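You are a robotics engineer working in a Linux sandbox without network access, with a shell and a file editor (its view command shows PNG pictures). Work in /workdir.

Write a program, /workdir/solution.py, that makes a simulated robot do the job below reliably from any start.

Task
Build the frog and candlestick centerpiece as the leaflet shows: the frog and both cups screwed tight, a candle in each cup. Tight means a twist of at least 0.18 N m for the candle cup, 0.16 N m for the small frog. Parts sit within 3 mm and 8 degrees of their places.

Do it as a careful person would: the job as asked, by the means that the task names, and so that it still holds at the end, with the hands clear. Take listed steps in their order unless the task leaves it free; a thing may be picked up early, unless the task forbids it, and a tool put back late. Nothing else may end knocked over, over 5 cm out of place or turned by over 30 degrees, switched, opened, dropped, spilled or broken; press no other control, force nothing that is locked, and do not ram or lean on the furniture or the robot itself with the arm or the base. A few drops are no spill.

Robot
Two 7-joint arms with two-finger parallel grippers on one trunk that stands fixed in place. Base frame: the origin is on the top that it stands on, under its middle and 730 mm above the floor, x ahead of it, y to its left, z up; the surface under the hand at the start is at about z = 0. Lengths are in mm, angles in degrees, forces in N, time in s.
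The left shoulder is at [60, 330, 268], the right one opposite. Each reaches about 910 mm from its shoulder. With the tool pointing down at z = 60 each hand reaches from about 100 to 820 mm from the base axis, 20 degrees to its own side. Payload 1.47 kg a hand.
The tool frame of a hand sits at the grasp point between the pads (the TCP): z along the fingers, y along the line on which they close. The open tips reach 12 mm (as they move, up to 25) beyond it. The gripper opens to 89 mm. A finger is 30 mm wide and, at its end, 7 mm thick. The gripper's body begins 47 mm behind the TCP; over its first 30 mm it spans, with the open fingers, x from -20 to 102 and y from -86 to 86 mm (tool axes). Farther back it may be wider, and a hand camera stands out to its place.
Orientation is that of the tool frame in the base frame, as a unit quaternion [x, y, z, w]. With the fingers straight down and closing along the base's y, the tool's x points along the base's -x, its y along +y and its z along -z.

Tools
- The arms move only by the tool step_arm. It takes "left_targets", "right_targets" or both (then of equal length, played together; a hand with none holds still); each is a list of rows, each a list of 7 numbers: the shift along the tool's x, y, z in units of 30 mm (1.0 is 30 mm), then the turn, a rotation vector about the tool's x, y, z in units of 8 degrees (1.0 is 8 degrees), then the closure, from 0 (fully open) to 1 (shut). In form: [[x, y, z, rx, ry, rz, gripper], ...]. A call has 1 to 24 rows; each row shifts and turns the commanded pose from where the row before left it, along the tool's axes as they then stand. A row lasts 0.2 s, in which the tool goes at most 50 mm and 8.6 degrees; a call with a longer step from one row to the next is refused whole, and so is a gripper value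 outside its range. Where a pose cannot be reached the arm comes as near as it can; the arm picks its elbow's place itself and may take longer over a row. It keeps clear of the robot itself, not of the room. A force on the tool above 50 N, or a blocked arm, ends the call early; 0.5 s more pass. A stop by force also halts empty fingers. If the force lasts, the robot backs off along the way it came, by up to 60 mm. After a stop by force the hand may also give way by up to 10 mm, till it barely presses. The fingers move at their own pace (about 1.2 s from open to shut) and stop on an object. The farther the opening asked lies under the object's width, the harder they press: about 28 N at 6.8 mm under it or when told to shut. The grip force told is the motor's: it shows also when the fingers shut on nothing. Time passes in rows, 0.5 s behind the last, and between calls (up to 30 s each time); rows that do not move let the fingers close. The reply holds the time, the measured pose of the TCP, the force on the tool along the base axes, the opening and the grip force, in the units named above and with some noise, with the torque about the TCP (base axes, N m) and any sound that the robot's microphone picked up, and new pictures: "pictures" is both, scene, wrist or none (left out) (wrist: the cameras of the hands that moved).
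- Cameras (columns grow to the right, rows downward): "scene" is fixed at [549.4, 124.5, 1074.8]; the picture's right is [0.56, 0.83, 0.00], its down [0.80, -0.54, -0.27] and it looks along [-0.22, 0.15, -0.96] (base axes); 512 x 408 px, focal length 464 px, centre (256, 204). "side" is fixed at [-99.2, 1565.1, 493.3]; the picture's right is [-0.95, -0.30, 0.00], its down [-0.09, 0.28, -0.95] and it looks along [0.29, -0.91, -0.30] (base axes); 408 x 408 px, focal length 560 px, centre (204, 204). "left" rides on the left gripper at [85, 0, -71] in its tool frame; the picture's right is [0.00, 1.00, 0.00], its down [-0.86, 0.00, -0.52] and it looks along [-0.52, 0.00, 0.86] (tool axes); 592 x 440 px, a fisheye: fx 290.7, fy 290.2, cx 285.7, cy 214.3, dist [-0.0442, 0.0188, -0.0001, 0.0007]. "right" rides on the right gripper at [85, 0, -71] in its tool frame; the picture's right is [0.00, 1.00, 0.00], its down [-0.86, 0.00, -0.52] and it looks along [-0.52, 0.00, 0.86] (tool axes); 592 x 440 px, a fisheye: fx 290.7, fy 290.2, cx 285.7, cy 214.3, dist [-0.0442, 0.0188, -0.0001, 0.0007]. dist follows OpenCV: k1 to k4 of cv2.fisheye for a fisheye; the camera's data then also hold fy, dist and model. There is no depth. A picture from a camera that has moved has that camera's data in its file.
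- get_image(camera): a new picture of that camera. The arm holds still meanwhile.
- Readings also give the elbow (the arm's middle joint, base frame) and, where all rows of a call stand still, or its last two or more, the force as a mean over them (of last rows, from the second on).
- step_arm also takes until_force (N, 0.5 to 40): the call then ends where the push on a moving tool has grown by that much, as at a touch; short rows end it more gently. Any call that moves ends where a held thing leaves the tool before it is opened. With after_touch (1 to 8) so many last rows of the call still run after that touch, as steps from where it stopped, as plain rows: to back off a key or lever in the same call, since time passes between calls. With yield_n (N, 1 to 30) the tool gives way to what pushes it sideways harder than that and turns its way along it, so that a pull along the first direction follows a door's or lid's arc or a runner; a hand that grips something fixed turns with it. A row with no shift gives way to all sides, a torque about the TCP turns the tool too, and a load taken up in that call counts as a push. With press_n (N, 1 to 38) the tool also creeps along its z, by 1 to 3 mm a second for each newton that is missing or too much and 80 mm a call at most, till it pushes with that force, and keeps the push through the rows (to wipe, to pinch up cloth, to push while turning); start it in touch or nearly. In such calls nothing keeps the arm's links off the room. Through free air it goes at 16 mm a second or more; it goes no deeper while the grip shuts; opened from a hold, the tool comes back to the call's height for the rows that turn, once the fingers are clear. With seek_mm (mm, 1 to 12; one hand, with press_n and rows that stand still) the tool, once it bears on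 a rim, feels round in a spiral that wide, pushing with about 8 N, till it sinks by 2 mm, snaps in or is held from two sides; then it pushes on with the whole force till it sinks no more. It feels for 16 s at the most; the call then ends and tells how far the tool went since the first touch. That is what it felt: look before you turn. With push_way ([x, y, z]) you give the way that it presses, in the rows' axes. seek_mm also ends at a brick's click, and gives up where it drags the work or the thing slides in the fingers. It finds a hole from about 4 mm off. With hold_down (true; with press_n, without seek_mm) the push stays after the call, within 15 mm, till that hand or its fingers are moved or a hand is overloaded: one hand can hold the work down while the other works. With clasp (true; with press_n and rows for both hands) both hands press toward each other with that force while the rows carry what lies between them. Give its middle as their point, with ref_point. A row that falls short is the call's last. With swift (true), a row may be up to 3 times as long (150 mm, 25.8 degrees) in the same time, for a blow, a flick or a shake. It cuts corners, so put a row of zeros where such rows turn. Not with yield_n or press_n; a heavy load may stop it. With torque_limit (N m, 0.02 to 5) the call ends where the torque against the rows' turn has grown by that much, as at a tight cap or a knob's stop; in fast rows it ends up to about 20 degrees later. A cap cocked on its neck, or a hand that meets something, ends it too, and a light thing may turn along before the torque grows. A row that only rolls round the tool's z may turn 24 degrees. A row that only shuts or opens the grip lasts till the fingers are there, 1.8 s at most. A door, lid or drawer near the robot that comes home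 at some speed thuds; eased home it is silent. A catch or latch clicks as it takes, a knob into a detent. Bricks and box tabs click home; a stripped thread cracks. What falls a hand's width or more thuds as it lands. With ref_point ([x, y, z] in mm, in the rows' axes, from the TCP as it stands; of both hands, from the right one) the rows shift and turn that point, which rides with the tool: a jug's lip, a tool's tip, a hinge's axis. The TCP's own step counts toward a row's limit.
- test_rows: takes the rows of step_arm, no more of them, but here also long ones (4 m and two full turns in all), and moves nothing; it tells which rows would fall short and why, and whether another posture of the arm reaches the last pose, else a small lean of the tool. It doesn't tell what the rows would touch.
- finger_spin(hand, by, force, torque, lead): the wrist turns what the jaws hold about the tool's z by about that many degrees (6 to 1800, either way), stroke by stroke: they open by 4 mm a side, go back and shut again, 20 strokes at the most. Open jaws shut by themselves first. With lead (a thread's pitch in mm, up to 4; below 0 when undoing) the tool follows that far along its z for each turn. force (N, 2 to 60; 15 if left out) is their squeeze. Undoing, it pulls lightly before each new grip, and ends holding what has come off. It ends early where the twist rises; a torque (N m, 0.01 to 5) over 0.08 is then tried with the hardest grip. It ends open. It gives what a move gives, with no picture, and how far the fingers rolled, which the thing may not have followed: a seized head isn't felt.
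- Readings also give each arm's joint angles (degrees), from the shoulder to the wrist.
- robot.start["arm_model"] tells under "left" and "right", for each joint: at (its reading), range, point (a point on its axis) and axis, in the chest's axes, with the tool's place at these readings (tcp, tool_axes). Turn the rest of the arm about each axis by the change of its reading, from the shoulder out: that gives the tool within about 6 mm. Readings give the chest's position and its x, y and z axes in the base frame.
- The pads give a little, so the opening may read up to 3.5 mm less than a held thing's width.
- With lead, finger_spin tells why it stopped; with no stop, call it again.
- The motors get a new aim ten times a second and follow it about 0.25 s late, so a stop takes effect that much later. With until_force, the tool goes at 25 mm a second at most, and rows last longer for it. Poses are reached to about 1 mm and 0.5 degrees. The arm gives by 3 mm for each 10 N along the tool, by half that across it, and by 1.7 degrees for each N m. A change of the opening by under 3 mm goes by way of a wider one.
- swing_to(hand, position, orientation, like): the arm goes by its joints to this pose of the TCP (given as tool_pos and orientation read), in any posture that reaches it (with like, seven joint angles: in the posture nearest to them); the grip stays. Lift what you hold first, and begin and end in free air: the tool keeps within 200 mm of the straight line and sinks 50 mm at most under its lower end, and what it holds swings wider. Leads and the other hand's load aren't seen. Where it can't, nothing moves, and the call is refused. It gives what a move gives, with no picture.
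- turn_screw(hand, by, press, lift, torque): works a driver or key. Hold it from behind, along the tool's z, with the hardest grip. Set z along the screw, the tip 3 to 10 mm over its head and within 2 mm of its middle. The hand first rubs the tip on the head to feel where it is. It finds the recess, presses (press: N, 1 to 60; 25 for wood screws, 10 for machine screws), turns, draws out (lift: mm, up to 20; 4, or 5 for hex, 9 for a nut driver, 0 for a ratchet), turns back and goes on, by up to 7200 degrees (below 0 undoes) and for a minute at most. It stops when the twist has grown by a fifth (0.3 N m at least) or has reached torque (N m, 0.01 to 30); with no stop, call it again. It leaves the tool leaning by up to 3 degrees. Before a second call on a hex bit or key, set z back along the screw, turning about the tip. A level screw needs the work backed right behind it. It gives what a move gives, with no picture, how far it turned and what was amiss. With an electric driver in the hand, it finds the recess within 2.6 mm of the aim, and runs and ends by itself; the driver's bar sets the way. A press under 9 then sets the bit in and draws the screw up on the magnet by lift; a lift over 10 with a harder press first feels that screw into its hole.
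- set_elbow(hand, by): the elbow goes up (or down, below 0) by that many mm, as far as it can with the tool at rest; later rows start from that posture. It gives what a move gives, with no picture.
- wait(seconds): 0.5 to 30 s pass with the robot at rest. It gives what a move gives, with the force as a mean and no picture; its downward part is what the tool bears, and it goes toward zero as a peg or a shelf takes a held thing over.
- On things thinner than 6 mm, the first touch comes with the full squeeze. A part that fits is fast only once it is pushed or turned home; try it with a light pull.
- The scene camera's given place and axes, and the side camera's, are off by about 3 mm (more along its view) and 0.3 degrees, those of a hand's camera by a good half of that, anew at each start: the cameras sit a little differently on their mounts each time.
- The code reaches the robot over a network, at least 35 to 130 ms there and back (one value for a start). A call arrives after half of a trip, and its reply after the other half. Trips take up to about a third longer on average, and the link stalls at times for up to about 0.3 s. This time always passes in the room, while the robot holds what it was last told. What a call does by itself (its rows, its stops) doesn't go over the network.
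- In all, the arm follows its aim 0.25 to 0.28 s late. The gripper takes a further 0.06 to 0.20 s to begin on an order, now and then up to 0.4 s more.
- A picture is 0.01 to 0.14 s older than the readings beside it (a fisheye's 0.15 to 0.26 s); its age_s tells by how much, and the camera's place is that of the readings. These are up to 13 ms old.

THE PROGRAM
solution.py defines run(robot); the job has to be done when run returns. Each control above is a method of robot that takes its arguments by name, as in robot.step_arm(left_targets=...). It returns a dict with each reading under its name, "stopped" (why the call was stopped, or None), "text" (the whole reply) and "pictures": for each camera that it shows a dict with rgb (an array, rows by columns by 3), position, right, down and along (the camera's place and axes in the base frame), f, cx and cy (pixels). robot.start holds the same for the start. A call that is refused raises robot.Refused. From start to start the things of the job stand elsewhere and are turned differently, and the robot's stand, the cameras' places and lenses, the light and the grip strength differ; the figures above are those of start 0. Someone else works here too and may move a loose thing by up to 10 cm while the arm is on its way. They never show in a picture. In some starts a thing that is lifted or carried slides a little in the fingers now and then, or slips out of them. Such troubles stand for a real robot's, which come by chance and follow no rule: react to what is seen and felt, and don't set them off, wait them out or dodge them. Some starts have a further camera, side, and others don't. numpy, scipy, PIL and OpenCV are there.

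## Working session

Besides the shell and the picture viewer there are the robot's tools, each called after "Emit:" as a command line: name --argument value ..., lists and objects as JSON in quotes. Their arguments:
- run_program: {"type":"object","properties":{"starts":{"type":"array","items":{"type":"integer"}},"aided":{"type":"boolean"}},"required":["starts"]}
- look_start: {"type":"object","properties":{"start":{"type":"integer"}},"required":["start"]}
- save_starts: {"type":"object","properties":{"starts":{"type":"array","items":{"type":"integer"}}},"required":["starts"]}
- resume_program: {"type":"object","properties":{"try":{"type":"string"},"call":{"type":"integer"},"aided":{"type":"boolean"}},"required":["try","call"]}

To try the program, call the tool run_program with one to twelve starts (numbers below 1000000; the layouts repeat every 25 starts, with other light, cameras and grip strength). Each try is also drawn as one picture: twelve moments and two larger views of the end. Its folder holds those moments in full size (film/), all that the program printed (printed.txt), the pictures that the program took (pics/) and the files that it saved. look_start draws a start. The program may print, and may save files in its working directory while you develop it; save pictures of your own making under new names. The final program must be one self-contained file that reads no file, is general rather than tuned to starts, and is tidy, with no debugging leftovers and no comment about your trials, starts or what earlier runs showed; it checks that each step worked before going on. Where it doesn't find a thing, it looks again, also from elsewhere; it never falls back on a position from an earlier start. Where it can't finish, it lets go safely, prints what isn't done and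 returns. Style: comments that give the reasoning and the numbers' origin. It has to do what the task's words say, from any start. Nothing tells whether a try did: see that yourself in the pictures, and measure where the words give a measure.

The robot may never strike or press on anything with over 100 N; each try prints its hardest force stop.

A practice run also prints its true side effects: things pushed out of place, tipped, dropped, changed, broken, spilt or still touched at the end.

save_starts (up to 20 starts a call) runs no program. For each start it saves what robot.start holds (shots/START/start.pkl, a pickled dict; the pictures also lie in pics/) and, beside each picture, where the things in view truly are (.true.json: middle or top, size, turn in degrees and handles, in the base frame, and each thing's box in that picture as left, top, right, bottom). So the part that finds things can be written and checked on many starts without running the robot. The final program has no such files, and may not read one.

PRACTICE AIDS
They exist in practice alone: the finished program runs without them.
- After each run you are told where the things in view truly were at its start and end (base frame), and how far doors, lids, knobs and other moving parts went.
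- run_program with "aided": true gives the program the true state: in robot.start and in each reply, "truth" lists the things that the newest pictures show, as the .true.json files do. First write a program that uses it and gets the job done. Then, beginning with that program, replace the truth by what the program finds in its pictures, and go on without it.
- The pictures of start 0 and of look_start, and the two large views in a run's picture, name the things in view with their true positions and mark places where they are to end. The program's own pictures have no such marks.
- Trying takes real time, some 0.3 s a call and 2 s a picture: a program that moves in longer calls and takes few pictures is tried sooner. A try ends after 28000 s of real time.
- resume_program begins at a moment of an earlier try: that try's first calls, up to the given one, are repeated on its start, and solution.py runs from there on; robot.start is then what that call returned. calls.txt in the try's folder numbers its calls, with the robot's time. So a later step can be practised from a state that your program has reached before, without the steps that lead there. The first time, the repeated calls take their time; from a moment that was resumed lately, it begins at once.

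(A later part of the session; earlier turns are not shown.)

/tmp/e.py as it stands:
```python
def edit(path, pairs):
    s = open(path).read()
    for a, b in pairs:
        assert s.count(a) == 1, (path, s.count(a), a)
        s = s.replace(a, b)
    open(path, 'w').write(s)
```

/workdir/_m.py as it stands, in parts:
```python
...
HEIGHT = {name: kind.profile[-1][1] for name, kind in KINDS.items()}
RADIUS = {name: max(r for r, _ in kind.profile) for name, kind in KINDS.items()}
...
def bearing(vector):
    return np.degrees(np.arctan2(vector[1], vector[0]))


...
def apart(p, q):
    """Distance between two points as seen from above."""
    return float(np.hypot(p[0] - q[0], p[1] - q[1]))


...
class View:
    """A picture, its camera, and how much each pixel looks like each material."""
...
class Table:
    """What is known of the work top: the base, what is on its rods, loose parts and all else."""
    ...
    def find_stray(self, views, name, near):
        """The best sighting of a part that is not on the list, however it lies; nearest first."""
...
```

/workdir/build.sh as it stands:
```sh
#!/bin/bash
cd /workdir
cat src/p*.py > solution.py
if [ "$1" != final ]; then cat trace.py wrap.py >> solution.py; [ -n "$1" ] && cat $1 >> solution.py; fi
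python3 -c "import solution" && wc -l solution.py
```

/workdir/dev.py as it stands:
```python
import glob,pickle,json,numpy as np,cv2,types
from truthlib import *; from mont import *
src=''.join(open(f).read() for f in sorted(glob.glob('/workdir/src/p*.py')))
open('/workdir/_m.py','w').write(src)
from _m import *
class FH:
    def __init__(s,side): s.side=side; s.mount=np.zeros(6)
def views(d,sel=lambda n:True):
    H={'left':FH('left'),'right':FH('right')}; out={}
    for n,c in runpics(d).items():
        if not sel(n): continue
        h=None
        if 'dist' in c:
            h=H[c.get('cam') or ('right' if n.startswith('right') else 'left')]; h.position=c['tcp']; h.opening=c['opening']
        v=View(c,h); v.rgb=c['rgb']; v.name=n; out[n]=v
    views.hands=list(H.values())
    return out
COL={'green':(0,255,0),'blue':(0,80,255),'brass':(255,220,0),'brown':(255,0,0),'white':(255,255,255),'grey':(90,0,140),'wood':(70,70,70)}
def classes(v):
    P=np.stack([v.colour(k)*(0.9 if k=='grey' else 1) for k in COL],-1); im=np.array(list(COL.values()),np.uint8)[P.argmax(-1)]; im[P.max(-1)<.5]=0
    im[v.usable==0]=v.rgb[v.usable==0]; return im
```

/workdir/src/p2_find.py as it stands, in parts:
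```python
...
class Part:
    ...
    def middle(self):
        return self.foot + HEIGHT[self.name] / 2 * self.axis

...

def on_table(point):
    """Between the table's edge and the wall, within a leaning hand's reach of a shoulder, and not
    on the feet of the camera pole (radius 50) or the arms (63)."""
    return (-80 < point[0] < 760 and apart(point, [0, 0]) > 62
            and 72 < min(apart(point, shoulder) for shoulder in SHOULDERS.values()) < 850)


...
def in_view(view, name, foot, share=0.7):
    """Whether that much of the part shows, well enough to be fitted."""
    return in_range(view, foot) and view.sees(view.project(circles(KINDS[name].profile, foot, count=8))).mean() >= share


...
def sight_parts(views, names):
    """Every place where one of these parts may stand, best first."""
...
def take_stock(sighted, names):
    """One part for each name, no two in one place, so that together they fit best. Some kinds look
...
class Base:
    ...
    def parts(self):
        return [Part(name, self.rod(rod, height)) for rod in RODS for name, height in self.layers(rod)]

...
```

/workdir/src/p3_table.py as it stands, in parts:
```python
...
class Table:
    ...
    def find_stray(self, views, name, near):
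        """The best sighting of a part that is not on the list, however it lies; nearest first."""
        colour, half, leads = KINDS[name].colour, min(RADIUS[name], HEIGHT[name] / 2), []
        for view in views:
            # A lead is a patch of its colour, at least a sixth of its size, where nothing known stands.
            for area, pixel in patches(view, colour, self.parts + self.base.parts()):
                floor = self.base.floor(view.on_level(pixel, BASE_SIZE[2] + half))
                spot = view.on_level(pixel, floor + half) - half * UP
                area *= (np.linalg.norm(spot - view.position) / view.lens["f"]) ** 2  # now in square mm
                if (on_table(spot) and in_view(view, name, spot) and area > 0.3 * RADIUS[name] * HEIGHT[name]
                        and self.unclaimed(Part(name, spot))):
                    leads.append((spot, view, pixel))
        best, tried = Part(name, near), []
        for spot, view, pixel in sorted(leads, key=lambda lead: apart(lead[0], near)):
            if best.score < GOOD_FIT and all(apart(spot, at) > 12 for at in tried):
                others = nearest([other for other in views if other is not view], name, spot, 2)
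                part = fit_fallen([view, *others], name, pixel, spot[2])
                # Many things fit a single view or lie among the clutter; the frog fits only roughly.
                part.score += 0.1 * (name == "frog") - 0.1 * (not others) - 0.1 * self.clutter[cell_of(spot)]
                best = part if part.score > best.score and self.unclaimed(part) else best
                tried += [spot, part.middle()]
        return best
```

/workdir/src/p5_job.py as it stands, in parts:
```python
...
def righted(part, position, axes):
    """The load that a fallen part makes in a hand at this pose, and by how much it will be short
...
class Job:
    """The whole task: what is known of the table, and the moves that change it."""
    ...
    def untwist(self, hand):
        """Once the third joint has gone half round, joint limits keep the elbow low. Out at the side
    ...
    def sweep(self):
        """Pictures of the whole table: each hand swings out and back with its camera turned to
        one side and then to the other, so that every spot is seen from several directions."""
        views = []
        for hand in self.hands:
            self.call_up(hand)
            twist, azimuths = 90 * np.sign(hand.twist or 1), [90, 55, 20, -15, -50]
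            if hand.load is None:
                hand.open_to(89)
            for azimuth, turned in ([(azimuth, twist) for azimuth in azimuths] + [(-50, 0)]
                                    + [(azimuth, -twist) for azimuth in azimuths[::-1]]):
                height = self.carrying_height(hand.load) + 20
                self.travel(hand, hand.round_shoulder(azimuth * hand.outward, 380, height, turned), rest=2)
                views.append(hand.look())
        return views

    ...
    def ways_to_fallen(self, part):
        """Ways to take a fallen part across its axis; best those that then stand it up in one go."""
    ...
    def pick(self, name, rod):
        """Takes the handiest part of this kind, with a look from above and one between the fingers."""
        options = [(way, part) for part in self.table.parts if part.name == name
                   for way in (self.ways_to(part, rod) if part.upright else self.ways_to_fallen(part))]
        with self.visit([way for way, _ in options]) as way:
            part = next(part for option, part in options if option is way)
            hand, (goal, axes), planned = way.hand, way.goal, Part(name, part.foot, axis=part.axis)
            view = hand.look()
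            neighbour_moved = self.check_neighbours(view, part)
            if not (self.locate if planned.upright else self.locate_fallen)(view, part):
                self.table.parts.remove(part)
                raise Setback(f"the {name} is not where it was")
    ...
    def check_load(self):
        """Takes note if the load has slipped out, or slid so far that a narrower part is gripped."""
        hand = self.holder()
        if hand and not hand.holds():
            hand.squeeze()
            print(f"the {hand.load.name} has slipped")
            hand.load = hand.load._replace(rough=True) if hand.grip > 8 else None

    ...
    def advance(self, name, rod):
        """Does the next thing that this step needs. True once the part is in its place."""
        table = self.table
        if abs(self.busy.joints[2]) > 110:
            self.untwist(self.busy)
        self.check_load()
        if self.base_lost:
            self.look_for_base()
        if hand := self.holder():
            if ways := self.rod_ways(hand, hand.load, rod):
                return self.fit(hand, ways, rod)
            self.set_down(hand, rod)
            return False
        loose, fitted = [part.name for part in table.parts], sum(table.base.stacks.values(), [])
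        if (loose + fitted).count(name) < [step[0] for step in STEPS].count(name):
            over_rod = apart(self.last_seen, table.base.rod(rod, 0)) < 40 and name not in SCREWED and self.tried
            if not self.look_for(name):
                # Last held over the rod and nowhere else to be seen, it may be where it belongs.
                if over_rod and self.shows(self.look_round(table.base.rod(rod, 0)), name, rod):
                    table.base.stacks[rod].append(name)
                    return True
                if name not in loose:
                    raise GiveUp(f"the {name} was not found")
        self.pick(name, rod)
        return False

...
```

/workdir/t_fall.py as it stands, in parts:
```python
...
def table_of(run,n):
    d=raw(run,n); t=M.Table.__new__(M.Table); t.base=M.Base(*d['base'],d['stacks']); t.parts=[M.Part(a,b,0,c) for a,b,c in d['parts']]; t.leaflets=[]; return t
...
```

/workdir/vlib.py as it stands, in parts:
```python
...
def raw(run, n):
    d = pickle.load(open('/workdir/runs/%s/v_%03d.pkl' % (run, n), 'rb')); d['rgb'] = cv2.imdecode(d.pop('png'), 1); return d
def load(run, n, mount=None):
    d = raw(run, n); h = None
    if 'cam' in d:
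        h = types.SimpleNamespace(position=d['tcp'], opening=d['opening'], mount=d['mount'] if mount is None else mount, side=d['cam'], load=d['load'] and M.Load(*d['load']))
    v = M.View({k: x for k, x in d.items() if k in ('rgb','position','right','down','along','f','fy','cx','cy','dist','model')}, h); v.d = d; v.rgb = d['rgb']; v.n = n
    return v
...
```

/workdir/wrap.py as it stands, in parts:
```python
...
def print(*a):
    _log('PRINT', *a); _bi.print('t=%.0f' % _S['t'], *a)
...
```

```bash
cd /workdir && python3 - <<'EOF'
import sys; sys.path.insert(0,'/tmp')
from e import edit
edit('src/p5_job.py', [
('''        if abs(self.busy.joints[2]) > 110:
            self.untwist(self.busy)
        self.check_load()
''','''        self.check_load()
'''),
('''        options = [(way, part) for part in self.table.parts if part.name == name
''','''        for hand in self.hands:
            if abs(hand.joints[2]) > 110:
                self.untwist(hand)
        options = [(way, part) for part in self.table.parts if part.name == name
'''),
])
EOF
./build.sh; cat t_fall.py | head -30; cat > /tmp/t.py <<'EOF'
import sys; sys.path.insert(0,'/workdir')
from t_plan2 import *
run='028_start14'; t=table_of(run,49); T=M.Table([load(run,n) for n in range(1,24)],t.base,t.parts)
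V=[load(run,n) for n in range(49,74)]
p=T.find_stray(V,'finial ball',np.array([281,-670,324.])); print(p.middle(),p.score,p.axis)
T.parts.append(p); J=M.Job(R); J.table=T
W=sorted(J.ways_to_fallen(p),key=lambda w:-w.score)
for w in W[:5]: print(w.score,w.hand.side,w.load.lean,w.goal[0],M.bearing(w.goal[1][:,0]),M.righted(p,*w.goal)[1])
EOF
python3 /tmp/t.py
```

```text
1801 solution.py
from vlib import *
import ast, sys, time
def cases():
    out=[]
    for d in sorted(glob.glob('runs/023_*')):
        run=d[5:]; at=None
        for l in open(d+'/log.txt'):
            m=re.search(r'DROP (.*) mode \d at \[(.*)\]',l)
            if m: at=np.array(m.group(2).split(),float)
            m=re.search(r'(DROPPED2?) (.*?) (\[[\d, ]*\]) (.*)',l)
            if m:
                c=dict(run=run,name=m.group(2),pics=ast.literal_eval(m.group(3)),truth=ast.literal_eval(m.group(4)),at=at)
                if m.group(1)=='DROPPED2':
                    c['truth']=[t for t in c['truth'] if out[-1]['truth'] and apart(t['centre'],out[-1]['truth'][0]['centre'])<20]; c['first']=out[-1]['pics']; out[-1]=c
                else: out.append(c)
    return out
def table_of(run,n):
    d=raw(run,n); t=M.Table.__new__(M.Table); t.base=M.Base(*d['base'],d['stacks']); t.parts=[M.Part(a,b,0,c) for a,b,c in d['parts']]; t.leaflets=[]; return t
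if __name__=='__main__':
    for name in KINDS:
        r,z=np.array(KINDS[name].profile).T
        fine=np.linspace(0,z[-1],50); zc=np.average(fine,weights=np.interp(fine,z,r)**2)
        t=np.radians(np.arange(-1,182))[:,None]
        h=(r*np.abs(np.sin(t))-(z-zc)*np.cos(t)).max(1)
        i=np.flatnonzero((h[1:-1]<h[:-2])&(h[1:-1]<=h[2:]))
        print(name,'zc %.1f'%zc,[(int(k),round(float(h[k+1]+(z[-1]/2-zc)*np.cos(np.radians(k))),1)) for k in i])
    print(len(cases()))
[  129.3 -1057.9    27.7] 1.1884770320728422 [-0.8  0.6  0.2]
8.083333333333334 right -65 [  121.8 -1050.5    32.6] -44.563098888962664 0.0
8.083333333333334 right -45 [  123.4 -1052.1    35.9] -44.563098888962664 0.0
7.485185047930955 right -65 [  120.6 -1051.9    32.6] -34.56309888896267 0.0
7.485185047930955 right -45 [  122.5 -1053.2    35.9] -34.56309888896268 0.0
7.4018517145976155 right 20 [  126.  -1055.6    38.6] 145.43690111103734 0.0
```

```bash
cd /workdir && cat > t_surv2.py <<'EOF'
import sys, types, pickle, glob, time, numpy as np
import vlib, _m as M
def views(run, ns):
    out=[]; H={s:types.SimpleNamespace(side=s,mount=np.zeros(6)) for s in ('left','right')}
    for n in ns:
        d=vlib.raw(run,n); h=None
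        if 'cam' in d: h=H[d['cam']]; h.position=d['tcp']; h.opening=d['opening']
        out.append(M.View({k:x for k,x in d.items() if k in ('rgb','position','right','down','along','f','fy','cx','cy','dist','model')},h))
    return out
for run in sys.argv[1:]:
    V=views(run,range(1,24)); names=[n for n,_ in M.STEPS]
    s=M.sight_parts(V,set(names)); P=M.take_stock(s,names); old=vlib.raw(run,24)['parts']
    bad=[(p.name,p.foot.round()) for p in P if not any(n==p.name and M.apart(f,p.foot)<8 for n,f,a in old)]
    print(run,len(P),len(old),'diff',bad,'far',[(p.name,p.foot[:2].round().tolist(),round(p.score,2)) for p in s if abs(p.foot[1])>1000],flush=True)
EOF
(python3 t_surv2.py 025_start2{5,6,7,8,9} 025_start30 028_start12 028_start13 > /tmp/a.txt &  python3 t_surv2.py 025_start3{1,2,3,4,5,6} 028_start14 028_start15 > /tmp/b.txt; wait); cat /tmp/a.txt /tmp/b.txt
```

```text
025_start25 19 19 diff [] far []
025_start26 19 19 diff [] far []
025_start27 19 19 diff [] far []
025_start28 19 19 diff [] far []
025_start29 19 19 diff [] far [('vase spindle', [240.0, -1040.0], np.float64(0.55)), ('round foot', [241.0, -1054.0], np.float64(0.51)), ('vase spindle', [378.0, -1038.0], np.float64(0.47))]
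025_start30 19 19 diff [] far [('spacer ring', [342.0, -1056.0], np.float64(0.41)), ('round foot', [239.0, -1058.0], np.float64(0.36))]
028_start12 19 19 diff [] far []
028_start13 19 19 diff [] far [('spacer ring', [341.0, -1009.0], np.float64(0.45)), ('round foot', [232.0, -1015.0], np.float64(0.35)), ('round foot', [246.0, -1014.0], np.float64(0.34))]
025_start31 19 19 diff [] far []
025_start32 19 19 diff [] far []
025_start33 19 19 diff [] far []
025_start34 19 19 diff [] far [('vase spindle', [277.0, -1002.0], np.float64(0.37))]
025_start35 19 19 diff [] far [('candle', [473.0, 1055.0], np.float64(0.53)), ('candle', [214.0, 1113.0], np.float64(0.42))]
025_start36 19 19 diff [] far [('vase spindle', [240.0, -1040.0], np.float64(0.53)), ('round foot', [248.0, -1054.0], np.float64(0.52)), ('round foot', [402.0, -1053.0], np.float64(0.43)), ('vase spindle', [388.0, -1040.0], np.float64(0.41))]
028_start14 19 19 diff [] far []
028_start15 19 19 diff [] far []
```

```bash
cd /workdir && python3 - <<'EOF'
import glob,pickle,numpy as np
best={}
for f in sorted(glob.glob('runs/02*/v_024.pkl'))+sorted(glob.glob('runs/01*/v_024.pkl')):
    d=pickle.load(open(f,'rb')); s=int(f.split('start')[1].split('/')[0])%25
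    if 'parts' in d and len(d['parts'])==19 and s not in best:
        best[s]=max(min(np.hypot(p[1][0]-60,p[1][1]-y) for y in (330,-330)) for p in d['parts'])
print({k:int(v) for k,v in sorted(best.items())})
import sys; sys.path.insert(0,'/tmp')
from e import edit
edit('src/p2_find.py', [
('''def on_table(point):
    """Between the table's edge and the wall, within a leaning hand's reach of a shoulder, and not
    on the feet of the camera pole (radius 50) or the arms (63)."""
''','''def on_table(point, reach=710):
    """Between the table's edge and the wall, off the feet of the camera pole (radius 50) and the
    arms (63), and within reach of a shoulder: 710 mm for an upright hand, 850 for a leaning one."""
'''),
('SHOULDERS.values()) < 850)','SHOULDERS.values()) < reach)'),
])
edit('src/p3_table.py', [
('''                if (on_table(spot) and in_view(view, name, spot) and area > 0.3 * RADIUS[name] * HEIGHT[name]
''','''                if (on_table(spot, 850) and in_view(view, name, spot) and area > 0.3 * RADIUS[name] * HEIGHT[name]
'''),
])
EOF
./build.sh
```

```text
{0: 511, 1: 546, 2: 464, 3: 620, 4: 545, 5: 518, 6: 677, 7: 522, 8: 576, 9: 497, 10: 534, 11: 524, 12: 542, 13: 487, 14: 540, 15: 480, 16: 555, 17: 479, 18: 560, 19: 567, 20: 503, 21: 508, 22: 537, 23: 546, 24: 477}
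1801 solution.py
```

Emit:
run_program --starts '[37,38,39,40,41,42,43,44,45,46,47,48]' --aided true

```text
start 37: the program ran to its end; ended at 1319 s after 676 calls; force stops 0; side effects: none; picture: runs/030_start37/film.png
truly, at the start (base frame, mm): three-rod base middle [305.0, -178.0, 90.0], turned -88.0 degrees; round foot middle [112.0, -144.0, 9.0], turned 64.0 degrees; ball bead middle [397.0, -258.0, 15.0], turned 175.0 degrees; vase spindle middle [434.0, 56.0, 26.0], turned 13.0 degrees; spacer ring middle [275.0, 37.0, 5.0], turned -8.0 degrees; spool spindle middle [504.0, 81.0, 15.0], turned 37.0 degrees; drip pan middle [59.0, -546.0, 6.0], turned -165.0 degrees; finial foot middle [280.0, -561.0, 9.0], turned -9.0 degrees; tapered stem middle [58.0, 70.0, 11.0], turned 32.0 degrees; finial collar middle [182.0, -58.0, 5.0], turned 179.0 degrees; finial ball middle [511.0, -553.0, 25.0], turned -64.0 degrees; round foot middle [199.0, -225.0, 9.0], turned 134.0 degrees; vase spindle middle [381.0, -560.0, 26.0], turned -67.0 degrees; ball bead middle [405.0, -92.0, 15.0], turned -178.0 degrees; drip pan middle [171.0, -377.0, 6.0], turned 77.0 degrees; short candle middle [484.0, -667.0, 44.0], turned 105.0 degrees
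truly, at the end (base frame, mm): three-rod base middle [303.0, -178.0, 90.0], turned -90.0 degrees; round foot middle [303.0, -73.0, 31.0], turned 34.0 degrees; ball bead middle [304.0, -283.0, 106.0], turned 174.0 degrees; vase spindle middle [302.0, -73.0, 95.0], turned 11.0 degrees; spacer ring middle [303.0, -72.0, 125.0], turned -11.0 degrees; spool spindle middle [303.0, -72.0, 145.0], turned 40.0 degrees; drip pan middle [303.0, -73.0, 165.0], turned -30.0 degrees; finial foot middle [303.0, -177.0, 30.0], turned 78.0 degrees; tapered stem middle [304.0, -178.0, 50.0], turned -5.0 degrees; finial collar middle [304.0, -178.0, 66.0], turned 143.0 degrees; finial ball middle [303.0, -178.0, 96.0], turned -6.0 degrees; round foot middle [304.0, -282.0, 31.0], turned 97.0 degrees; vase spindle middle [303.0, -283.0, 66.0], turned -11.0 degrees; ball bead middle [302.0, -73.0, 54.0], turned -169.0 degrees; drip pan middle [304.0, -283.0, 126.0], turned 110.0 degrees; short candle middle [303.0, -73.0, 228.0], turned -170.0 degrees
t=300 frog: the frog does not sit right in the grip
t=319 frog: the frog does not sit right in the grip
t=1318 Done.

start 38: the program ran to its end; ended at 996 s after 511 calls; force stops 0; side effects: none; picture: runs/030_start38/film.png
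truly, at the start (base frame, mm): three-rod base middle [361.0, 116.0, 90.0], turned -95.0 degrees; round foot middle [119.0, 208.0, 9.0], turned 50.0 degrees; ball bead middle [462.0, -244.0, 15.0], turned 123.0 degrees; vase spindle middle [247.0, 232.0, 26.0], turned -31.0 degrees; spacer ring middle [481.0, 82.0, 5.0], turned 177.0 degrees; spool spindle middle [358.0, 306.0, 15.0], turned 39.0 degrees; drip pan middle [310.0, -139.0, 6.0], turned 149.0 degrees; finial foot middle [213.0, -169.0, 9.0], turned -84.0 degrees; tapered stem middle [454.0, 324.0, 11.0], turned -48.0 degrees; finial collar middle [318.0, 446.0, 5.0], turned -122.0 degrees; finial ball middle [489.0, -146.0, 25.0], turned 52.0 degrees; round foot middle [80.0, -228.0, 9.0], turned -106.0 degrees; vase spindle middle [259.0, 139.0, 26.0], turned -7.0 degrees; ball bead middle [240.0, 373.0, 15.0], turned 171.0 degrees; drip pan middle [60.0, -98.0, 6.0], turned -103.0 degrees; short candle middle [191.0, -277.0, 44.0], turned 150.0 degrees
truly, at the end (base frame, mm): three-rod base middle [359.0, 117.0, 90.0], turned -95.0 degrees; round foot middle [60.0, 276.0, 9.0], turned 63.0 degrees; ball bead middle [369.0, 221.0, 54.0], turned 166.0 degrees; vase spindle middle [368.0, 222.0, 95.0], turned -35.0 degrees; spacer ring middle [368.0, 221.0, 125.0], turned -42.0 degrees; spool spindle middle [368.0, 222.0, 145.0], turned -46.0 degrees; drip pan middle [368.0, 221.0, 165.0], turned -168.0 degrees; finial foot middle [358.0, 117.0, 30.0], turned -76.0 degrees; tapered stem middle [359.0, 117.0, 50.0], turned -85.0 degrees; finial collar middle [359.0, 116.0, 66.0], turned 178.0 degrees; finial ball middle [359.0, 118.0, 96.0], turned 65.0 degrees; round foot middle [369.0, 221.0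, 31.0], turned -46.0 degrees; vase spindle middle [259.0, 139.0, 26.0], turned -7.0 degrees; ball bead middle [240.0, 373.0, 15.0], turned 171.0 degrees; drip pan middle [60.0, -98.0, 6.0], turned -103.0 degrees; short candle middle [191.0, -277.0, 44.0], turned 150.0 degrees
t=485 round foot: the round foot is not where it was
t=965 Stopped: GiveUp('the round foot was not found')
t=996 Not done: round foot on the short rod, vase spindle on the short rod, ball bead on the short rod, drip pan on the short rod, candle cup on the tall rod, candle cup on the short rod, candle on the short rod, candle on the tall rod

start 39: the program ran to its end; ended at 1335 s after 696 calls; force stops 0; side effects: none; picture: runs/030_start39/film.png
truly, at the start (base frame, mm): three-rod base middle [361.0, 68.0, 90.0], turned -80.0 degrees; round foot middle [518.0, 393.0, 9.0], turned -154.0 degrees; ball bead middle [452.0, -134.0, 15.0], turned 67.0 degrees; vase spindle middle [222.0, 347.0, 26.0], turned 104.0 degrees; spacer ring middle [186.0, 275.0, 5.0], turned 64.0 degrees; spool spindle middle [406.0, 266.0, 15.0], turned 172.0 degrees; drip pan middle [180.0, -148.0, 6.0], turned -56.0 degrees; finial foot middle [186.0, -35.0, 9.0], turned 2.0 degrees; tapered stem middle [177.0, 185.0, 11.0], turned 73.0 degrees; finial collar middle [429.0, 342.0, 5.0], turned -47.0 degrees; finial ball middle [541.0, -368.0, 25.0], turned 105.0 degrees; round foot middle [81.0, -207.0, 9.0], turned -22.0 degrees; vase spindle middle [543.0, -208.0, 26.0], turned -132.0 degrees; ball bead middle [329.0, -155.0, 15.0], turned -15.0 degrees; drip pan middle [232.0, -249.0, 6.0], turned 42.0 degrees; short candle middle [372.0, -207.0, 44.0], turned -14.0 degrees
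truly, at the end (base frame, mm): three-rod base middle [359.0, 67.0, 90.0], turned -80.0 degrees; round foot middle [341.0, 170.0, 31.0], turned 167.0 degrees; ball bead middle [341.0, 171.0, 54.0], turned 95.0 degrees; vase spindle middle [376.0, -36.0, 66.0], turned 55.0 degrees; spacer ring middle [340.0, 170.0, 125.0], turned 69.0 degrees; spool spindle middle [340.0, 171.0, 145.0], turned 153.0 degrees; drip pan middle [341.0, 171.0, 165.0], turned -10.0 degrees; finial foot middle [359.0, 67.0, 30.0], turned -9.0 degrees; tapered stem middle [358.0, 68.0, 50.0], turned 83.0 degrees; finial collar middle [358.0, 67.0, 66.0], turned -54.0 degrees; finial ball middle [358.0, 67.0, 96.0], turned 162.0 degrees; round foot middle [376.0, -37.0, 31.0], turned -45.0 degrees; vase spindle middle [341.0, 171.0, 95.0], turned -85.0 degrees; ball bead middle [377.0, -37.0, 106.0], turned 17.0 degrees; drip pan middle [377.0, -36.0, 126.0], turned 58.0 degrees; short candle middle [377.0, -36.0, 189.0], turned 8.0 degrees
t=206 finial collar: the finial collar is not between the fingers
t=214 finial collar: the finial collar is not where it was
t=332 frog: the frog does not sit right in the grip
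t=1335 Done.

start 40: the program ran to its end; ended at 1349 s after 698 calls; force stops 0; side effects: none; picture: runs/030_start40/film.png
truly, at the start (base frame, mm): three-rod base middle [334.0, 263.0, 90.0], turned -89.0 degrees; round foot middle [154.0, 447.0, 9.0], turned 103.0 degrees; ball bead middle [424.0, 159.0, 15.0], turned 92.0 degrees; vase spindle middle [453.0, 264.0, 26.0], turned 160.0 degrees; spacer ring middle [281.0, -64.0, 5.0], turned 32.0 degrees; spool spindle middle [399.0, 460.0, 15.0], turned 29.0 degrees; drip pan middle [477.0, -247.0, 6.0], turned -177.0 degrees; finial foot middle [417.0, 10.0, 9.0], turned 9.0 degrees; tapered stem middle [464.0, 351.0, 11.0], turned -116.0 degrees; finial collar middle [181.0, 258.0, 5.0], turned -42.0 degrees; finial ball middle [185.0, -21.0, 25.0], turned 113.0 degrees; round foot middle [167.0, -176.0, 9.0], turned 136.0 degrees; vase spindle middle [38.0, -116.0, 26.0], turned 100.0 degrees; ball bead middle [220.0, 95.0, 15.0], turned -86.0 degrees; drip pan middle [379.0, -135.0, 6.0], turned -116.0 degrees; short candle middle [285.0, -148.0, 44.0], turned 54.0 degrees
truly, at the end (base frame, mm): three-rod base middle [325.0, 276.0, 90.0], turned -88.0 degrees; round foot middle [321.0, 382.0, 31.0], turned 68.0 degrees; ball bead middle [330.0, 171.0, 106.0], turned 120.0 degrees; vase spindle middle [320.0, 381.0, 95.0], turned -168.0 degrees; spacer ring middle [321.0, 381.0, 125.0], turned 90.0 degrees; spool spindle middle [321.0, 381.0, 145.0], turned 17.0 degrees; drip pan middle [321.0, 381.0, 165.0], turned -115.0 degrees; finial foot middle [325.0, 276.0, 30.0], turned 33.0 degrees; tapered stem middle [325.0, 275.0, 50.0], turned -138.0 degrees; finial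 collar middle [325.0, 276.0, 66.0], turned -24.0 degrees; finial ball middle [325.0, 275.0, 96.0], turned 171.0 degrees; round foot middle [328.0, 171.0, 31.0], turned 129.0 degrees; vase spindle middle [329.0, 171.0, 66.0], turned -3.0 degrees; ball bead middle [321.0, 381.0, 54.0], turned -33.0 degrees; drip pan middle [328.0, 171.0, 126.0], turned -85.0 degrees; short candle middle [329.0, 171.0, 189.0], turned 88.0 degrees
t=288 frog: the frog does not sit right in the grip
t=1348 Done.

start 41: the program ran to its end; ended at 1405 s after 729 calls; force stops 0; side effects: none; picture: runs/030_start41/film.png
truly, at the start (base frame, mm): three-rod base middle [358.0, 119.0, 90.0], turned -86.0 degrees; round foot middle [121.0, 517.0, 9.0], turned 14.0 degrees; ball bead middle [518.0, -260.0, 15.0], turned -176.0 degrees; vase spindle middle [432.0, 421.0, 26.0], turned 125.0 degrees; spacer ring middle [207.0, 144.0, 5.0], turned 119.0 degrees; spool spindle middle [252.0, 348.0, 15.0], turned -89.0 degrees; drip pan middle [360.0, -131.0, 6.0], turned 98.0 degrees; finial foot middle [246.0, 68.0, 9.0], turned 110.0 degrees; tapered stem middle [260.0, 267.0, 11.0], turned -5.0 degrees; finial collar middle [226.0, 468.0, 5.0], turned 169.0 degrees; finial ball middle [149.0, -166.0, 25.0], turned -97.0 degrees; round foot middle [114.0, -27.0, 9.0], turned -170.0 degrees; vase spindle middle [523.0, -109.0, 26.0], turned -48.0 degrees; ball bead middle [398.0, 565.0, 15.0], turned 62.0 degrees; drip pan middle [109.0, 104.0, 6.0], turned -122.0 degrees; short candle middle [388.0, -66.0, 44.0], turned -34.0 degrees
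truly, at the end (base frame, mm): three-rod base middle [356.0, 118.0, 90.0], turned -86.0 degrees; round foot middle [348.0, 223.0, 31.0], turned -73.0 degrees; ball bead middle [363.0, 14.0, 106.0], turned -137.0 degrees; vase spindle middle [349.0, 223.0, 95.0], turned 90.0 degrees; spacer ring middle [349.0, 223.0, 125.0], turned 150.0 degrees; spool spindle middle [348.0, 223.0, 145.0], turned -116.0 degrees; drip pan middle [349.0, 223.0, 165.0], turned 135.0 degrees; finial foot middle [356.0, 118.0, 30.0], turned 102.0 degrees; tapered stem middle [356.0, 118.0, 50.0], turned 23.0 degrees; finial collar middle [356.0, 118.0, 66.0], turned 94.0 degrees; finial ball middle [356.0, 119.0, 96.0], turned -107.0 degrees; round foot middle [362.0, 14.0, 31.0], turned 172.0 degrees; vase spindle middle [363.0, 13.0, 66.0], turned -19.0 degrees; ball bead middle [348.0, 223.0, 54.0], turned 17.0 degrees; drip pan middle [362.0, 14.0, 126.0], turned -137.0 degrees; short candle middle [362.0, 14.0, 189.0], turned -40.0 degrees
t=269 finial ball: the finial ball is not between the fingers
t=279 finial ball: the finial ball is not where it was
t=1405 Done.

start 42: the program ran to its end; ended at 1323 s after 686 calls; force stops 0; side effects: none; picture: runs/030_start42/film.png
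truly, at the start (base frame, mm): three-rod base middle [383.0, -32.0, 90.0], turned 67.0 degrees; round foot middle [119.0, -26.0, 9.0], turned 152.0 degrees; ball bead middle [181.0, -306.0, 15.0], turned -120.0 degrees; vase spindle middle [407.0, 212.0, 26.0], turned -90.0 degrees; spacer ring middle [228.0, -129.0, 5.0], turned -165.0 degrees; spool spindle middle [28.0, 106.0, 15.0], turned 177.0 degrees; drip pan middle [57.0, -146.0, 6.0], turned 152.0 degrees; finial foot middle [149.0, -122.0, 9.0], turned 114.0 degrees; tapered stem middle [234.0, 56.0, 11.0], turned -61.0 degrees; finial collar middle [288.0, 259.0, 5.0], turned 101.0 degrees; finial ball middle [539.0, -346.0, 25.0], turned -17.0 degrees; round foot middle [291.0, -335.0, 9.0], turned -66.0 degrees; vase spindle middle [218.0, -202.0, 26.0], turned 141.0 degrees; ball bead middle [216.0, 271.0, 15.0], turned 58.0 degrees; drip pan middle [460.0, -259.0, 6.0], turned 141.0 degrees; short candle middle [456.0, -390.0, 44.0], turned 139.0 degrees
truly, at the end (base frame, mm): three-rod base middle [382.0, -31.0, 90.0], turned 67.0 degrees; round foot middle [423.0, 66.0, 31.0], turned 178.0 degrees; ball bead middle [422.0, 67.0, 106.0], turned -83.0 degrees; vase spindle middle [341.0, -127.0, 95.0], turned -132.0 degrees; spacer ring middle [341.0, -127.0, 125.0], turned -153.0 degrees; spool spindle middle [342.0, -127.0, 145.0], turned 160.0 degrees; drip pan middle [422.0, 66.0, 126.0], turned 149.0 degrees; finial foot middle [382.0, -31.0, 30.0], turned 90.0 degrees; tapered stem middle [382.0, -30.0, 50.0], turned -80.0 degrees; finial collar middle [382.0, -31.0, 66.0], turned 75.0 degrees; finial ball middle [382.0, -30.0, 96.0], turned 28.0 degrees; round foot middle [341.0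, -127.0, 31.0], turned -49.0 degrees; vase spindle middle [422.0, 66.0, 66.0], turned 176.0 degrees; ball bead middle [341.0, -127.0, 54.0], turned 24.0 degrees; drip pan middle [342.0, -127.0, 165.0], turned -161.0 degrees; short candle middle [423.0, 66.0, 189.0], turned -166.0 degrees
t=290 frog: the frog does not sit right in the grip
t=1323 Done.

start 43: the program ran to its end; ended at 1656 s after 883 calls; force stops 0; side effects: none; picture: runs/030_start43/film.png
truly, at the start (base frame, mm): three-rod base middle [384.0, -380.0, 90.0], turned -71.0 degrees; round foot middle [154.0, -265.0, 9.0], turned 156.0 degrees; ball bead middle [251.0, -574.0, 15.0], turned -64.0 degrees; vase spindle middle [312.0, 37.0, 26.0], turned 43.0 degrees; spacer ring middle [214.0, -119.0, 5.0], turned 113.0 degrees; spool spindle middle [185.0, -35.0, 15.0], turned -7.0 degrees; drip pan middle [94.0, -592.0, 6.0], turned 33.0 degrees; finial foot middle [98.0, -434.0, 9.0], turned -99.0 degrees; tapered stem middle [455.0, -133.0, 11.0], turned 64.0 degrees; finial collar middle [115.0, -66.0, 5.0], turned 124.0 degrees; finial ball middle [500.0, -674.0, 25.0], turned -22.0 degrees; round foot middle [352.0, -639.0, 9.0], turned 53.0 degrees; vase spindle middle [389.0, -730.0, 26.0], turned -121.0 degrees; ball bead middle [249.0, -514.0, 15.0], turned 178.0 degrees; drip pan middle [5.0, -645.0, 6.0], turned 17.0 degrees; short candle middle [186.0, -657.0, 44.0], turned 142.0 degrees
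truly, at the end (base frame, mm): three-rod base middle [382.0, -380.0, 90.0], turned -71.0 degrees; round foot middle [154.0, -265.0, 9.0], turned 156.0 degrees; ball bead middle [251.0, -574.0, 15.0], turned -64.0 degrees; vase spindle middle [348.0, -280.0, 95.0], turned 0.0 degrees; spacer ring middle [214.0, -119.0, 5.0], turned 113.0 degrees; spool spindle middle [185.0, -35.0, 15.0], turned -7.0 degrees; drip pan middle [94.0, -592.0, 6.0], turned 33.0 degrees; finial foot middle [383.0, -379.0, 30.0], turned -39.0 degrees; tapered stem middle [383.0, -380.0, 50.0], turned 37.0 degrees; finial collar middle [383.0, -380.0, 66.0], turned 115.0 degrees; finial ball middle [382.0, -379.0, 96.0], turned 6.0 degrees; round foot middle [348.0, -280.0, 31.0], turned 116.0 degrees; vase spindle middle [350.0, 100.0, 26.0], turned -21.0 degrees; ball bead middle [349.0, -280.0, 55.0], turned -113.0 degrees; drip pan middle [5.0, -645.0, 6.0], turned 17.0 degrees; short candle middle [186.0, -657.0, 44.0], turned 142.0 degrees
t=288 frog: the frog does not sit right in the grip
t=624 ball bead: the ball bead is not where it was
t=697 vase spindle: the vase spindle is not where it was
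t=1008 vase spindle: the vase spindle is not where it was
t=1156 vase spindle: the vase spindle does not go down
t=1180 vase spindle: the vase spindle does not go down
t=1213 vase spindle: the vase spindle does not go down
t=1303 vase spindle: the vase spindle does not go down
t=1328 vase spindle: the vase spindle does not go down
t=1349 vase spindle: the vase spindle does not go down
t=1441 vase spindle: the vase spindle does not go down
t=1467 vase spindle: the vase spindle does not go down
t=1497 vase spindle: the vase spindle does not go down
t=1585 vase spindle: the vase spindle does not go down
t=1609 vase spindle: the vase spindle does not go down
t=1632 vase spindle: the vase spindle does not go down
t=1649 Stopped: GiveUp('the vase spindle could not be put on the tall rod')
t=1656 Not done: vase spindle on the tall rod, spacer ring on the tall rod, spool spindle on the tall rod, drip pan on the tall rod, round foot on the short rod, vase spindle on the short rod, ball bead on the short rod, drip pan on the short rod, candle cup on the tall rod, candle cup on the short rod, candle on the short rod, candle on the tall rod

start 44: the program ran to its end; ended at 1403 s after 736 calls; force stops 0; side effects: none; picture: runs/030_start44/film.png
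truly, at the start (base frame, mm): three-rod base middle [330.0, -103.0, 90.0], turned -90.0 degrees; round foot middle [102.0, 104.0, 9.0], turned -21.0 degrees; ball bead middle [568.0, -581.0, 15.0], turned -44.0 degrees; vase spindle middle [384.0, 147.0, 26.0], turned 146.0 degrees; spacer ring middle [210.0, 73.0, 5.0], turned 0.0 degrees; spool spindle middle [316.0, 262.0, 15.0], turned -149.0 degrees; drip pan middle [570.0, -453.0, 6.0], turned -4.0 degrees; finial foot middle [175.0, -370.0, 9.0], turned 17.0 degrees; tapered stem middle [163.0, 6.0, 11.0], turned -66.0 degrees; finial collar middle [171.0, -167.0, 5.0], turned -43.0 degrees; finial ball middle [361.0, -423.0, 25.0], turned 16.0 degrees; round foot middle [311.0, -509.0, 9.0], turned -145.0 degrees; vase spindle middle [433.0, -235.0, 26.0], turned 146.0 degrees; ball bead middle [475.0, 179.0, 15.0], turned -177.0 degrees; drip pan middle [379.0, -315.0, 6.0], turned -162.0 degrees; short candle middle [63.0, -464.0, 44.0], turned -36.0 degrees
truly, at the end (base frame, mm): three-rod base middle [325.0, -101.0, 90.0], turned -91.0 degrees; round foot middle [327.0, 4.0, 31.0], turned 0.0 degrees; ball bead middle [323.0, -205.0, 106.0], turned 7.0 degrees; vase spindle middle [323.0, -206.0, 66.0], turned 116.0 degrees; spacer ring middle [326.0, 4.0, 125.0], turned 8.0 degrees; spool spindle middle [326.0, 4.0, 145.0], turned 175.0 degrees; drip pan middle [323.0, -205.0, 126.0], turned 55.0 degrees; finial foot middle [325.0, -101.0, 30.0], turned 74.0 degrees; tapered stem middle [325.0, -101.0, 50.0], turned -87.0 degrees; finial collar middle [325.0, -101.0, 66.0], turned -60.0 degrees; finial ball middle [325.0, -101.0, 96.0], turned 73.0 degrees; round foot middle [322.0, -206.0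, 31.0], turned -79.0 degrees; vase spindle middle [326.0, 5.0, 95.0], turned 151.0 degrees; drip pan middle [326.0, 4.0, 165.0], turned -150.0 degrees; short candle middle [326.0, 4.0, 228.0], turned 105.0 degrees; short candle middle [322.0, -206.0, 189.0], turned 116.0 degrees
t=148 tapered stem: the tapered stem is not between the fingers
t=167 tapered stem: the tapered stem is not where it was
t=377 frog: the frog does not sit right in the grip
t=1403 Done.

start 45: the program ran to its end; ended at 1681 s after 846 calls; force stops 0; side effects: none; picture: runs/030_start45/film.png
truly, at the start (base frame, mm): three-rod base middle [350.0, -124.0, 90.0], turned -87.0 degrees; round foot middle [246.0, -103.0, 9.0], turned -106.0 degrees; ball bead middle [110.0, -583.0, 15.0], turned 16.0 degrees; vase spindle middle [412.0, 92.0, 26.0], turned 152.0 degrees; spacer ring middle [256.0, -207.0, 5.0], turned 156.0 degrees; spool spindle middle [248.0, 161.0, 15.0], turned 32.0 degrees; drip pan middle [238.0, -293.0, 6.0], turned -177.0 degrees; finial foot middle [533.0, -420.0, 9.0], turned -58.0 degrees; tapered stem middle [446.0, 7.0, 11.0], turned -113.0 degrees; finial collar middle [446.0, -130.0, 5.0], turned -164.0 degrees; finial ball middle [161.0, -449.0, 25.0], turned 36.0 degrees; round foot middle [276.0, -365.0, 9.0], turned -167.0 degrees; vase spindle middle [117.0, -119.0, 26.0], turned 109.0 degrees; ball bead middle [274.0, 92.0, 15.0], turned -9.0 degrees; drip pan middle [271.0, -473.0, 6.0], turned -99.0 degrees; short candle middle [511.0, -512.0, 44.0], turned 35.0 degrees
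truly, at the end (base frame, mm): three-rod base middle [350.0, -125.0, 90.0], turned -87.0 degrees; round foot middle [355.0, -229.0, 31.0], turned -95.0 degrees; ball bead middle [345.0, -19.0, 54.0], turned 152.0 degrees; vase spindle middle [354.0, -229.0, 66.0], turned 174.0 degrees; spacer ring middle [345.0, -20.0, 125.0], turned 130.0 degrees; spool spindle middle [345.0, -20.0, 145.0], turned 11.0 degrees; drip pan middle [355.0, -230.0, 126.0], turned -160.0 degrees; finial foot middle [350.0, -125.0, 30.0], turned 2.0 degrees; tapered stem middle [350.0, -124.0, 50.0], turned -117.0 degrees; finial collar middle [351.0, -125.0, 66.0], turned -157.0 degrees; finial ball middle [350.0, -125.0, 96.0], turned 116.0 degrees; round foot middle [346.0, -20.0, 31.0], turned -111.0 degrees; vase spindle middle [345.0, -19.0, 95.0], turned 81.0 degrees; ball bead middle [355.0, -230.0, 106.0], turned -54.0 degrees; drip pan middle [345.0, -21.0, 165.0], turned -18.0 degrees; short candle middle [345.0, -20.0, 228.0], turned 104.0 degrees
t=108 finial foot: the finial foot is not where it was
t=560 the vase spindle has slipped
t=1062 the vase spindle has slipped
t=1102 vase spindle: something has been moved
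t=1681 Done.

start 46: the program ran to its end; ended at 1511 s after 675 calls; force stops 0; side effects: none; picture: runs/030_start46/film.png
truly, at the start (base frame, mm): three-rod base middle [350.0, 65.0, 90.0], turned -90.0 degrees; round foot middle [318.0, 434.0, 9.0], turned 167.0 degrees; ball bead middle [153.0, -256.0, 15.0], turned 16.0 degrees; vase spindle middle [491.0, 382.0, 26.0], turned -114.0 degrees; spacer ring middle [207.0, -95.0, 5.0], turned -146.0 degrees; spool spindle middle [250.0, 245.0, 15.0], turned -110.0 degrees; drip pan middle [108.0, 160.0, 6.0], turned -174.0 degrees; finial foot middle [95.0, -160.0, 9.0], turned 177.0 degrees; tapered stem middle [236.0, 178.0, 11.0], turned 39.0 degrees; finial collar middle [163.0, 324.0, 5.0], turned 105.0 degrees; finial ball middle [381.0, -278.0, 25.0], turned 174.0 degrees; round foot middle [471.0, -212.0, 9.0], turned 110.0 degrees; vase spindle middle [259.0, -25.0, 26.0], turned -117.0 degrees; ball bead middle [447.0, 94.0, 15.0], turned 132.0 degrees; drip pan middle [192.0, 103.0, 6.0], turned 28.0 degrees; short candle middle [305.0, -205.0, 44.0], turned -28.0 degrees
truly, at the end (base frame, mm): three-rod base middle [346.0, 75.0, 90.0], turned -90.0 degrees; round foot middle [345.0, -30.0, 31.0], turned 91.0 degrees; ball bead middle [346.0, -30.0, 106.0], turned 23.0 degrees; vase spindle middle [345.0, 180.0, 95.0], turned -162.0 degrees; spacer ring middle [345.0, 181.0, 125.0], turned -109.0 degrees; spool spindle middle [346.0, 180.0, 145.0], turned -137.0 degrees; drip pan middle [345.0, -29.0, 126.0], turned -91.0 degrees; finial foot middle [346.0, 76.0, 30.0], turned 155.0 degrees; tapered stem middle [346.0, 76.0, 50.0], turned 19.0 degrees;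 finial collar middle [346.0, 75.0, 66.0], turned 61.0 degrees; finial ball middle [345.0, 75.0, 96.0], turned 11.0 degrees; round foot middle [345.0, 180.0, 31.0], turned 145.0 degrees; vase spindle middle [345.0, -30.0, 66.0], turned -11.0 degrees; ball bead middle [345.0, 180.0, 54.0], turned 144.0 degrees; drip pan middle [345.0, 180.0, 165.0], turned 54.0 degrees; short candle middle [305.0, -205.0, 44.0], turned -28.0 degrees
t=292 finial ball: the finial ball does not go down
t=315 finial ball: the finial ball does not go down
t=336 finial ball: the finial ball does not go down
t=612 round foot: the round foot is not between the fingers
t=850 round foot: the round foot is not where it was
t=1021 the drip pan has slipped
t=1503 Stopped: GiveUp('the candle cup does not get tight')
t=1511 Not done: candle cup on the tall rod, candle cup on the short rod, candle on the short rod, candle on the tall rod

start 47: the program ran to its end; ended at 1286 s after 663 calls; force stops 0; side effects: none; picture: runs/030_start47/film.png
truly, at the start (base frame, mm): three-rod base middle [420.0, -155.0, 90.0], turned -84.0 degrees; round foot middle [129.0, 34.0, 9.0], turned 174.0 degrees; ball bead middle [520.0, -482.0, 15.0], turned 10.0 degrees; vase spindle middle [292.0, 78.0, 26.0], turned 108.0 degrees; spacer ring middle [467.0, 61.0, 5.0], turned -103.0 degrees; spool spindle middle [493.0, 211.0, 15.0], turned 74.0 degrees; drip pan middle [154.0, -559.0, 6.0], turned -116.0 degrees; finial foot middle [216.0, -479.0, 9.0], turned -1.0 degrees; tapered stem middle [208.0, -29.0, 11.0], turned 176.0 degrees; finial collar middle [127.0, -112.0, 5.0], turned -118.0 degrees; finial ball middle [392.0, -422.0, 25.0], turned -135.0 degrees; round foot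 middle [131.0, -418.0, 9.0], turned 11.0 degrees; vase spindle middle [208.0, -324.0, 26.0], turned -80.0 degrees; ball bead middle [559.0, 130.0, 15.0], turned 19.0 degrees; drip pan middle [293.0, -461.0, 6.0], turned 26.0 degrees; short candle middle [268.0, -282.0, 44.0], turned -162.0 degrees
truly, at the end (base frame, mm): three-rod base middle [417.0, -156.0, 90.0], turned -83.0 degrees; round foot middle [405.0, -52.0, 31.0], turned 160.0 degrees; ball bead middle [430.0, -260.0, 106.0], turned 41.0 degrees; vase spindle middle [405.0, -52.0, 95.0], turned 89.0 degrees; spacer ring middle [404.0, -52.0, 125.0], turned -101.0 degrees; spool spindle middle [404.0, -52.0, 145.0], turned 42.0 degrees; drip pan middle [430.0, -260.0, 126.0], turned -36.0 degrees; finial foot middle [417.0, -156.0, 30.0], turned 95.0 degrees; tapered stem middle [417.0, -156.0, 50.0], turned 140.0 degrees; finial collar middle [418.0, -155.0, 66.0], turned -166.0 degrees; finial ball middle [417.0, -156.0, 96.0], turned -93.0 degrees; round foot middle [430.0, -260.0, 31.0], turned 59.0 degrees; vase spindle middle [430.0, -260.0, 66.0], turned -67.0 degrees; ball bead middle [404.0, -51.0, 54.0], turned 19.0 degrees; drip pan middle [404.0, -52.0, 165.0], turned 97.0 degrees; short candle middle [430.0, -260.0, 189.0], turned -159.0 degrees
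t=109 finial foot: the finial foot is not where it was
t=590 the spacer ring has slipped
t=1286 Done.

start 48: the program ran to its end; ended at 1374 s after 691 calls; force stops 0; side effects: none; picture: runs/030_start48/film.png
truly, at the start (base frame, mm): three-rod base middle [321.0, -142.0, 90.0], turned 88.0 degrees; round foot middle [204.0, -226.0, 9.0], turned -80.0 degrees; ball bead middle [246.0, -354.0, 15.0], turned 52.0 degrees; vase spindle middle [466.0, 168.0, 26.0], turned -3.0 degrees; spacer ring middle [92.0, -34.0, 5.0], turned 170.0 degrees; spool spindle middle [111.0, 211.0, 15.0], turned 10.0 degrees; drip pan middle [353.0, -466.0, 6.0], turned 81.0 degrees; finial foot middle [74.0, -215.0, 9.0], turned -105.0 degrees; tapered stem middle [74.0, 61.0, 11.0], turned 39.0 degrees; finial collar middle [152.0, -9.0, 5.0], turned 155.0 degrees; finial ball middle [574.0, -512.0, 25.0], turned 82.0 degrees; round foot middle [149.0, -472.0, 9.0], turned -9.0 degrees; vase spindle middle [418.0, -317.0, 26.0], turned 4.0 degrees; ball bead middle [219.0, -22.0, 15.0], turned 35.0 degrees; drip pan middle [464.0, -230.0, 6.0], turned -22.0 degrees; short candle middle [482.0, -353.0, 44.0], turned -151.0 degrees
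truly, at the end (base frame, mm): three-rod base middle [317.0, -142.0, 90.0], turned 89.0 degrees; round foot middle [315.0, -247.0, 31.0], turned -129.0 degrees; ball bead middle [320.0, -38.0, 106.0], turned 108.0 degrees; vase spindle middle [315.0, -247.0, 95.0], turned -37.0 degrees; spacer ring middle [314.0, -248.0, 125.0], turned -121.0 degrees; spool spindle middle [315.0, -248.0, 145.0], turned -59.0 degrees; drip pan middle [320.0, -38.0, 126.0], turned 150.0 degrees; finial foot middle [317.0, -143.0, 30.0], turned -133.0 degrees; tapered stem middle [318.0, -142.0, 50.0], turned 3.0 degrees; finial collar middle [318.0, -143.0, 66.0], turned 147.0 degrees; finial ball middle [318.0, -143.0, 96.0], turned 148.0 degrees; round foot middle [320.0, -38.0, 31.0], turned 80.0 degrees; vase spindle middle [321.0, -38.0, 66.0], turned 60.0 degrees; ball bead middle [314.0, -247.0, 54.0], turned -15.0 degrees; drip pan middle [315.0, -247.0, 165.0], turned -44.0 degrees; short candle middle [320.0, -38.0, 189.0], turned -88.0 degrees
t=120 finial foot: the fingers did not get round the part
t=308 frog: the frog does not sit right in the grip
t=511 round foot: the round foot is not where it was
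t=1374 Done.
```

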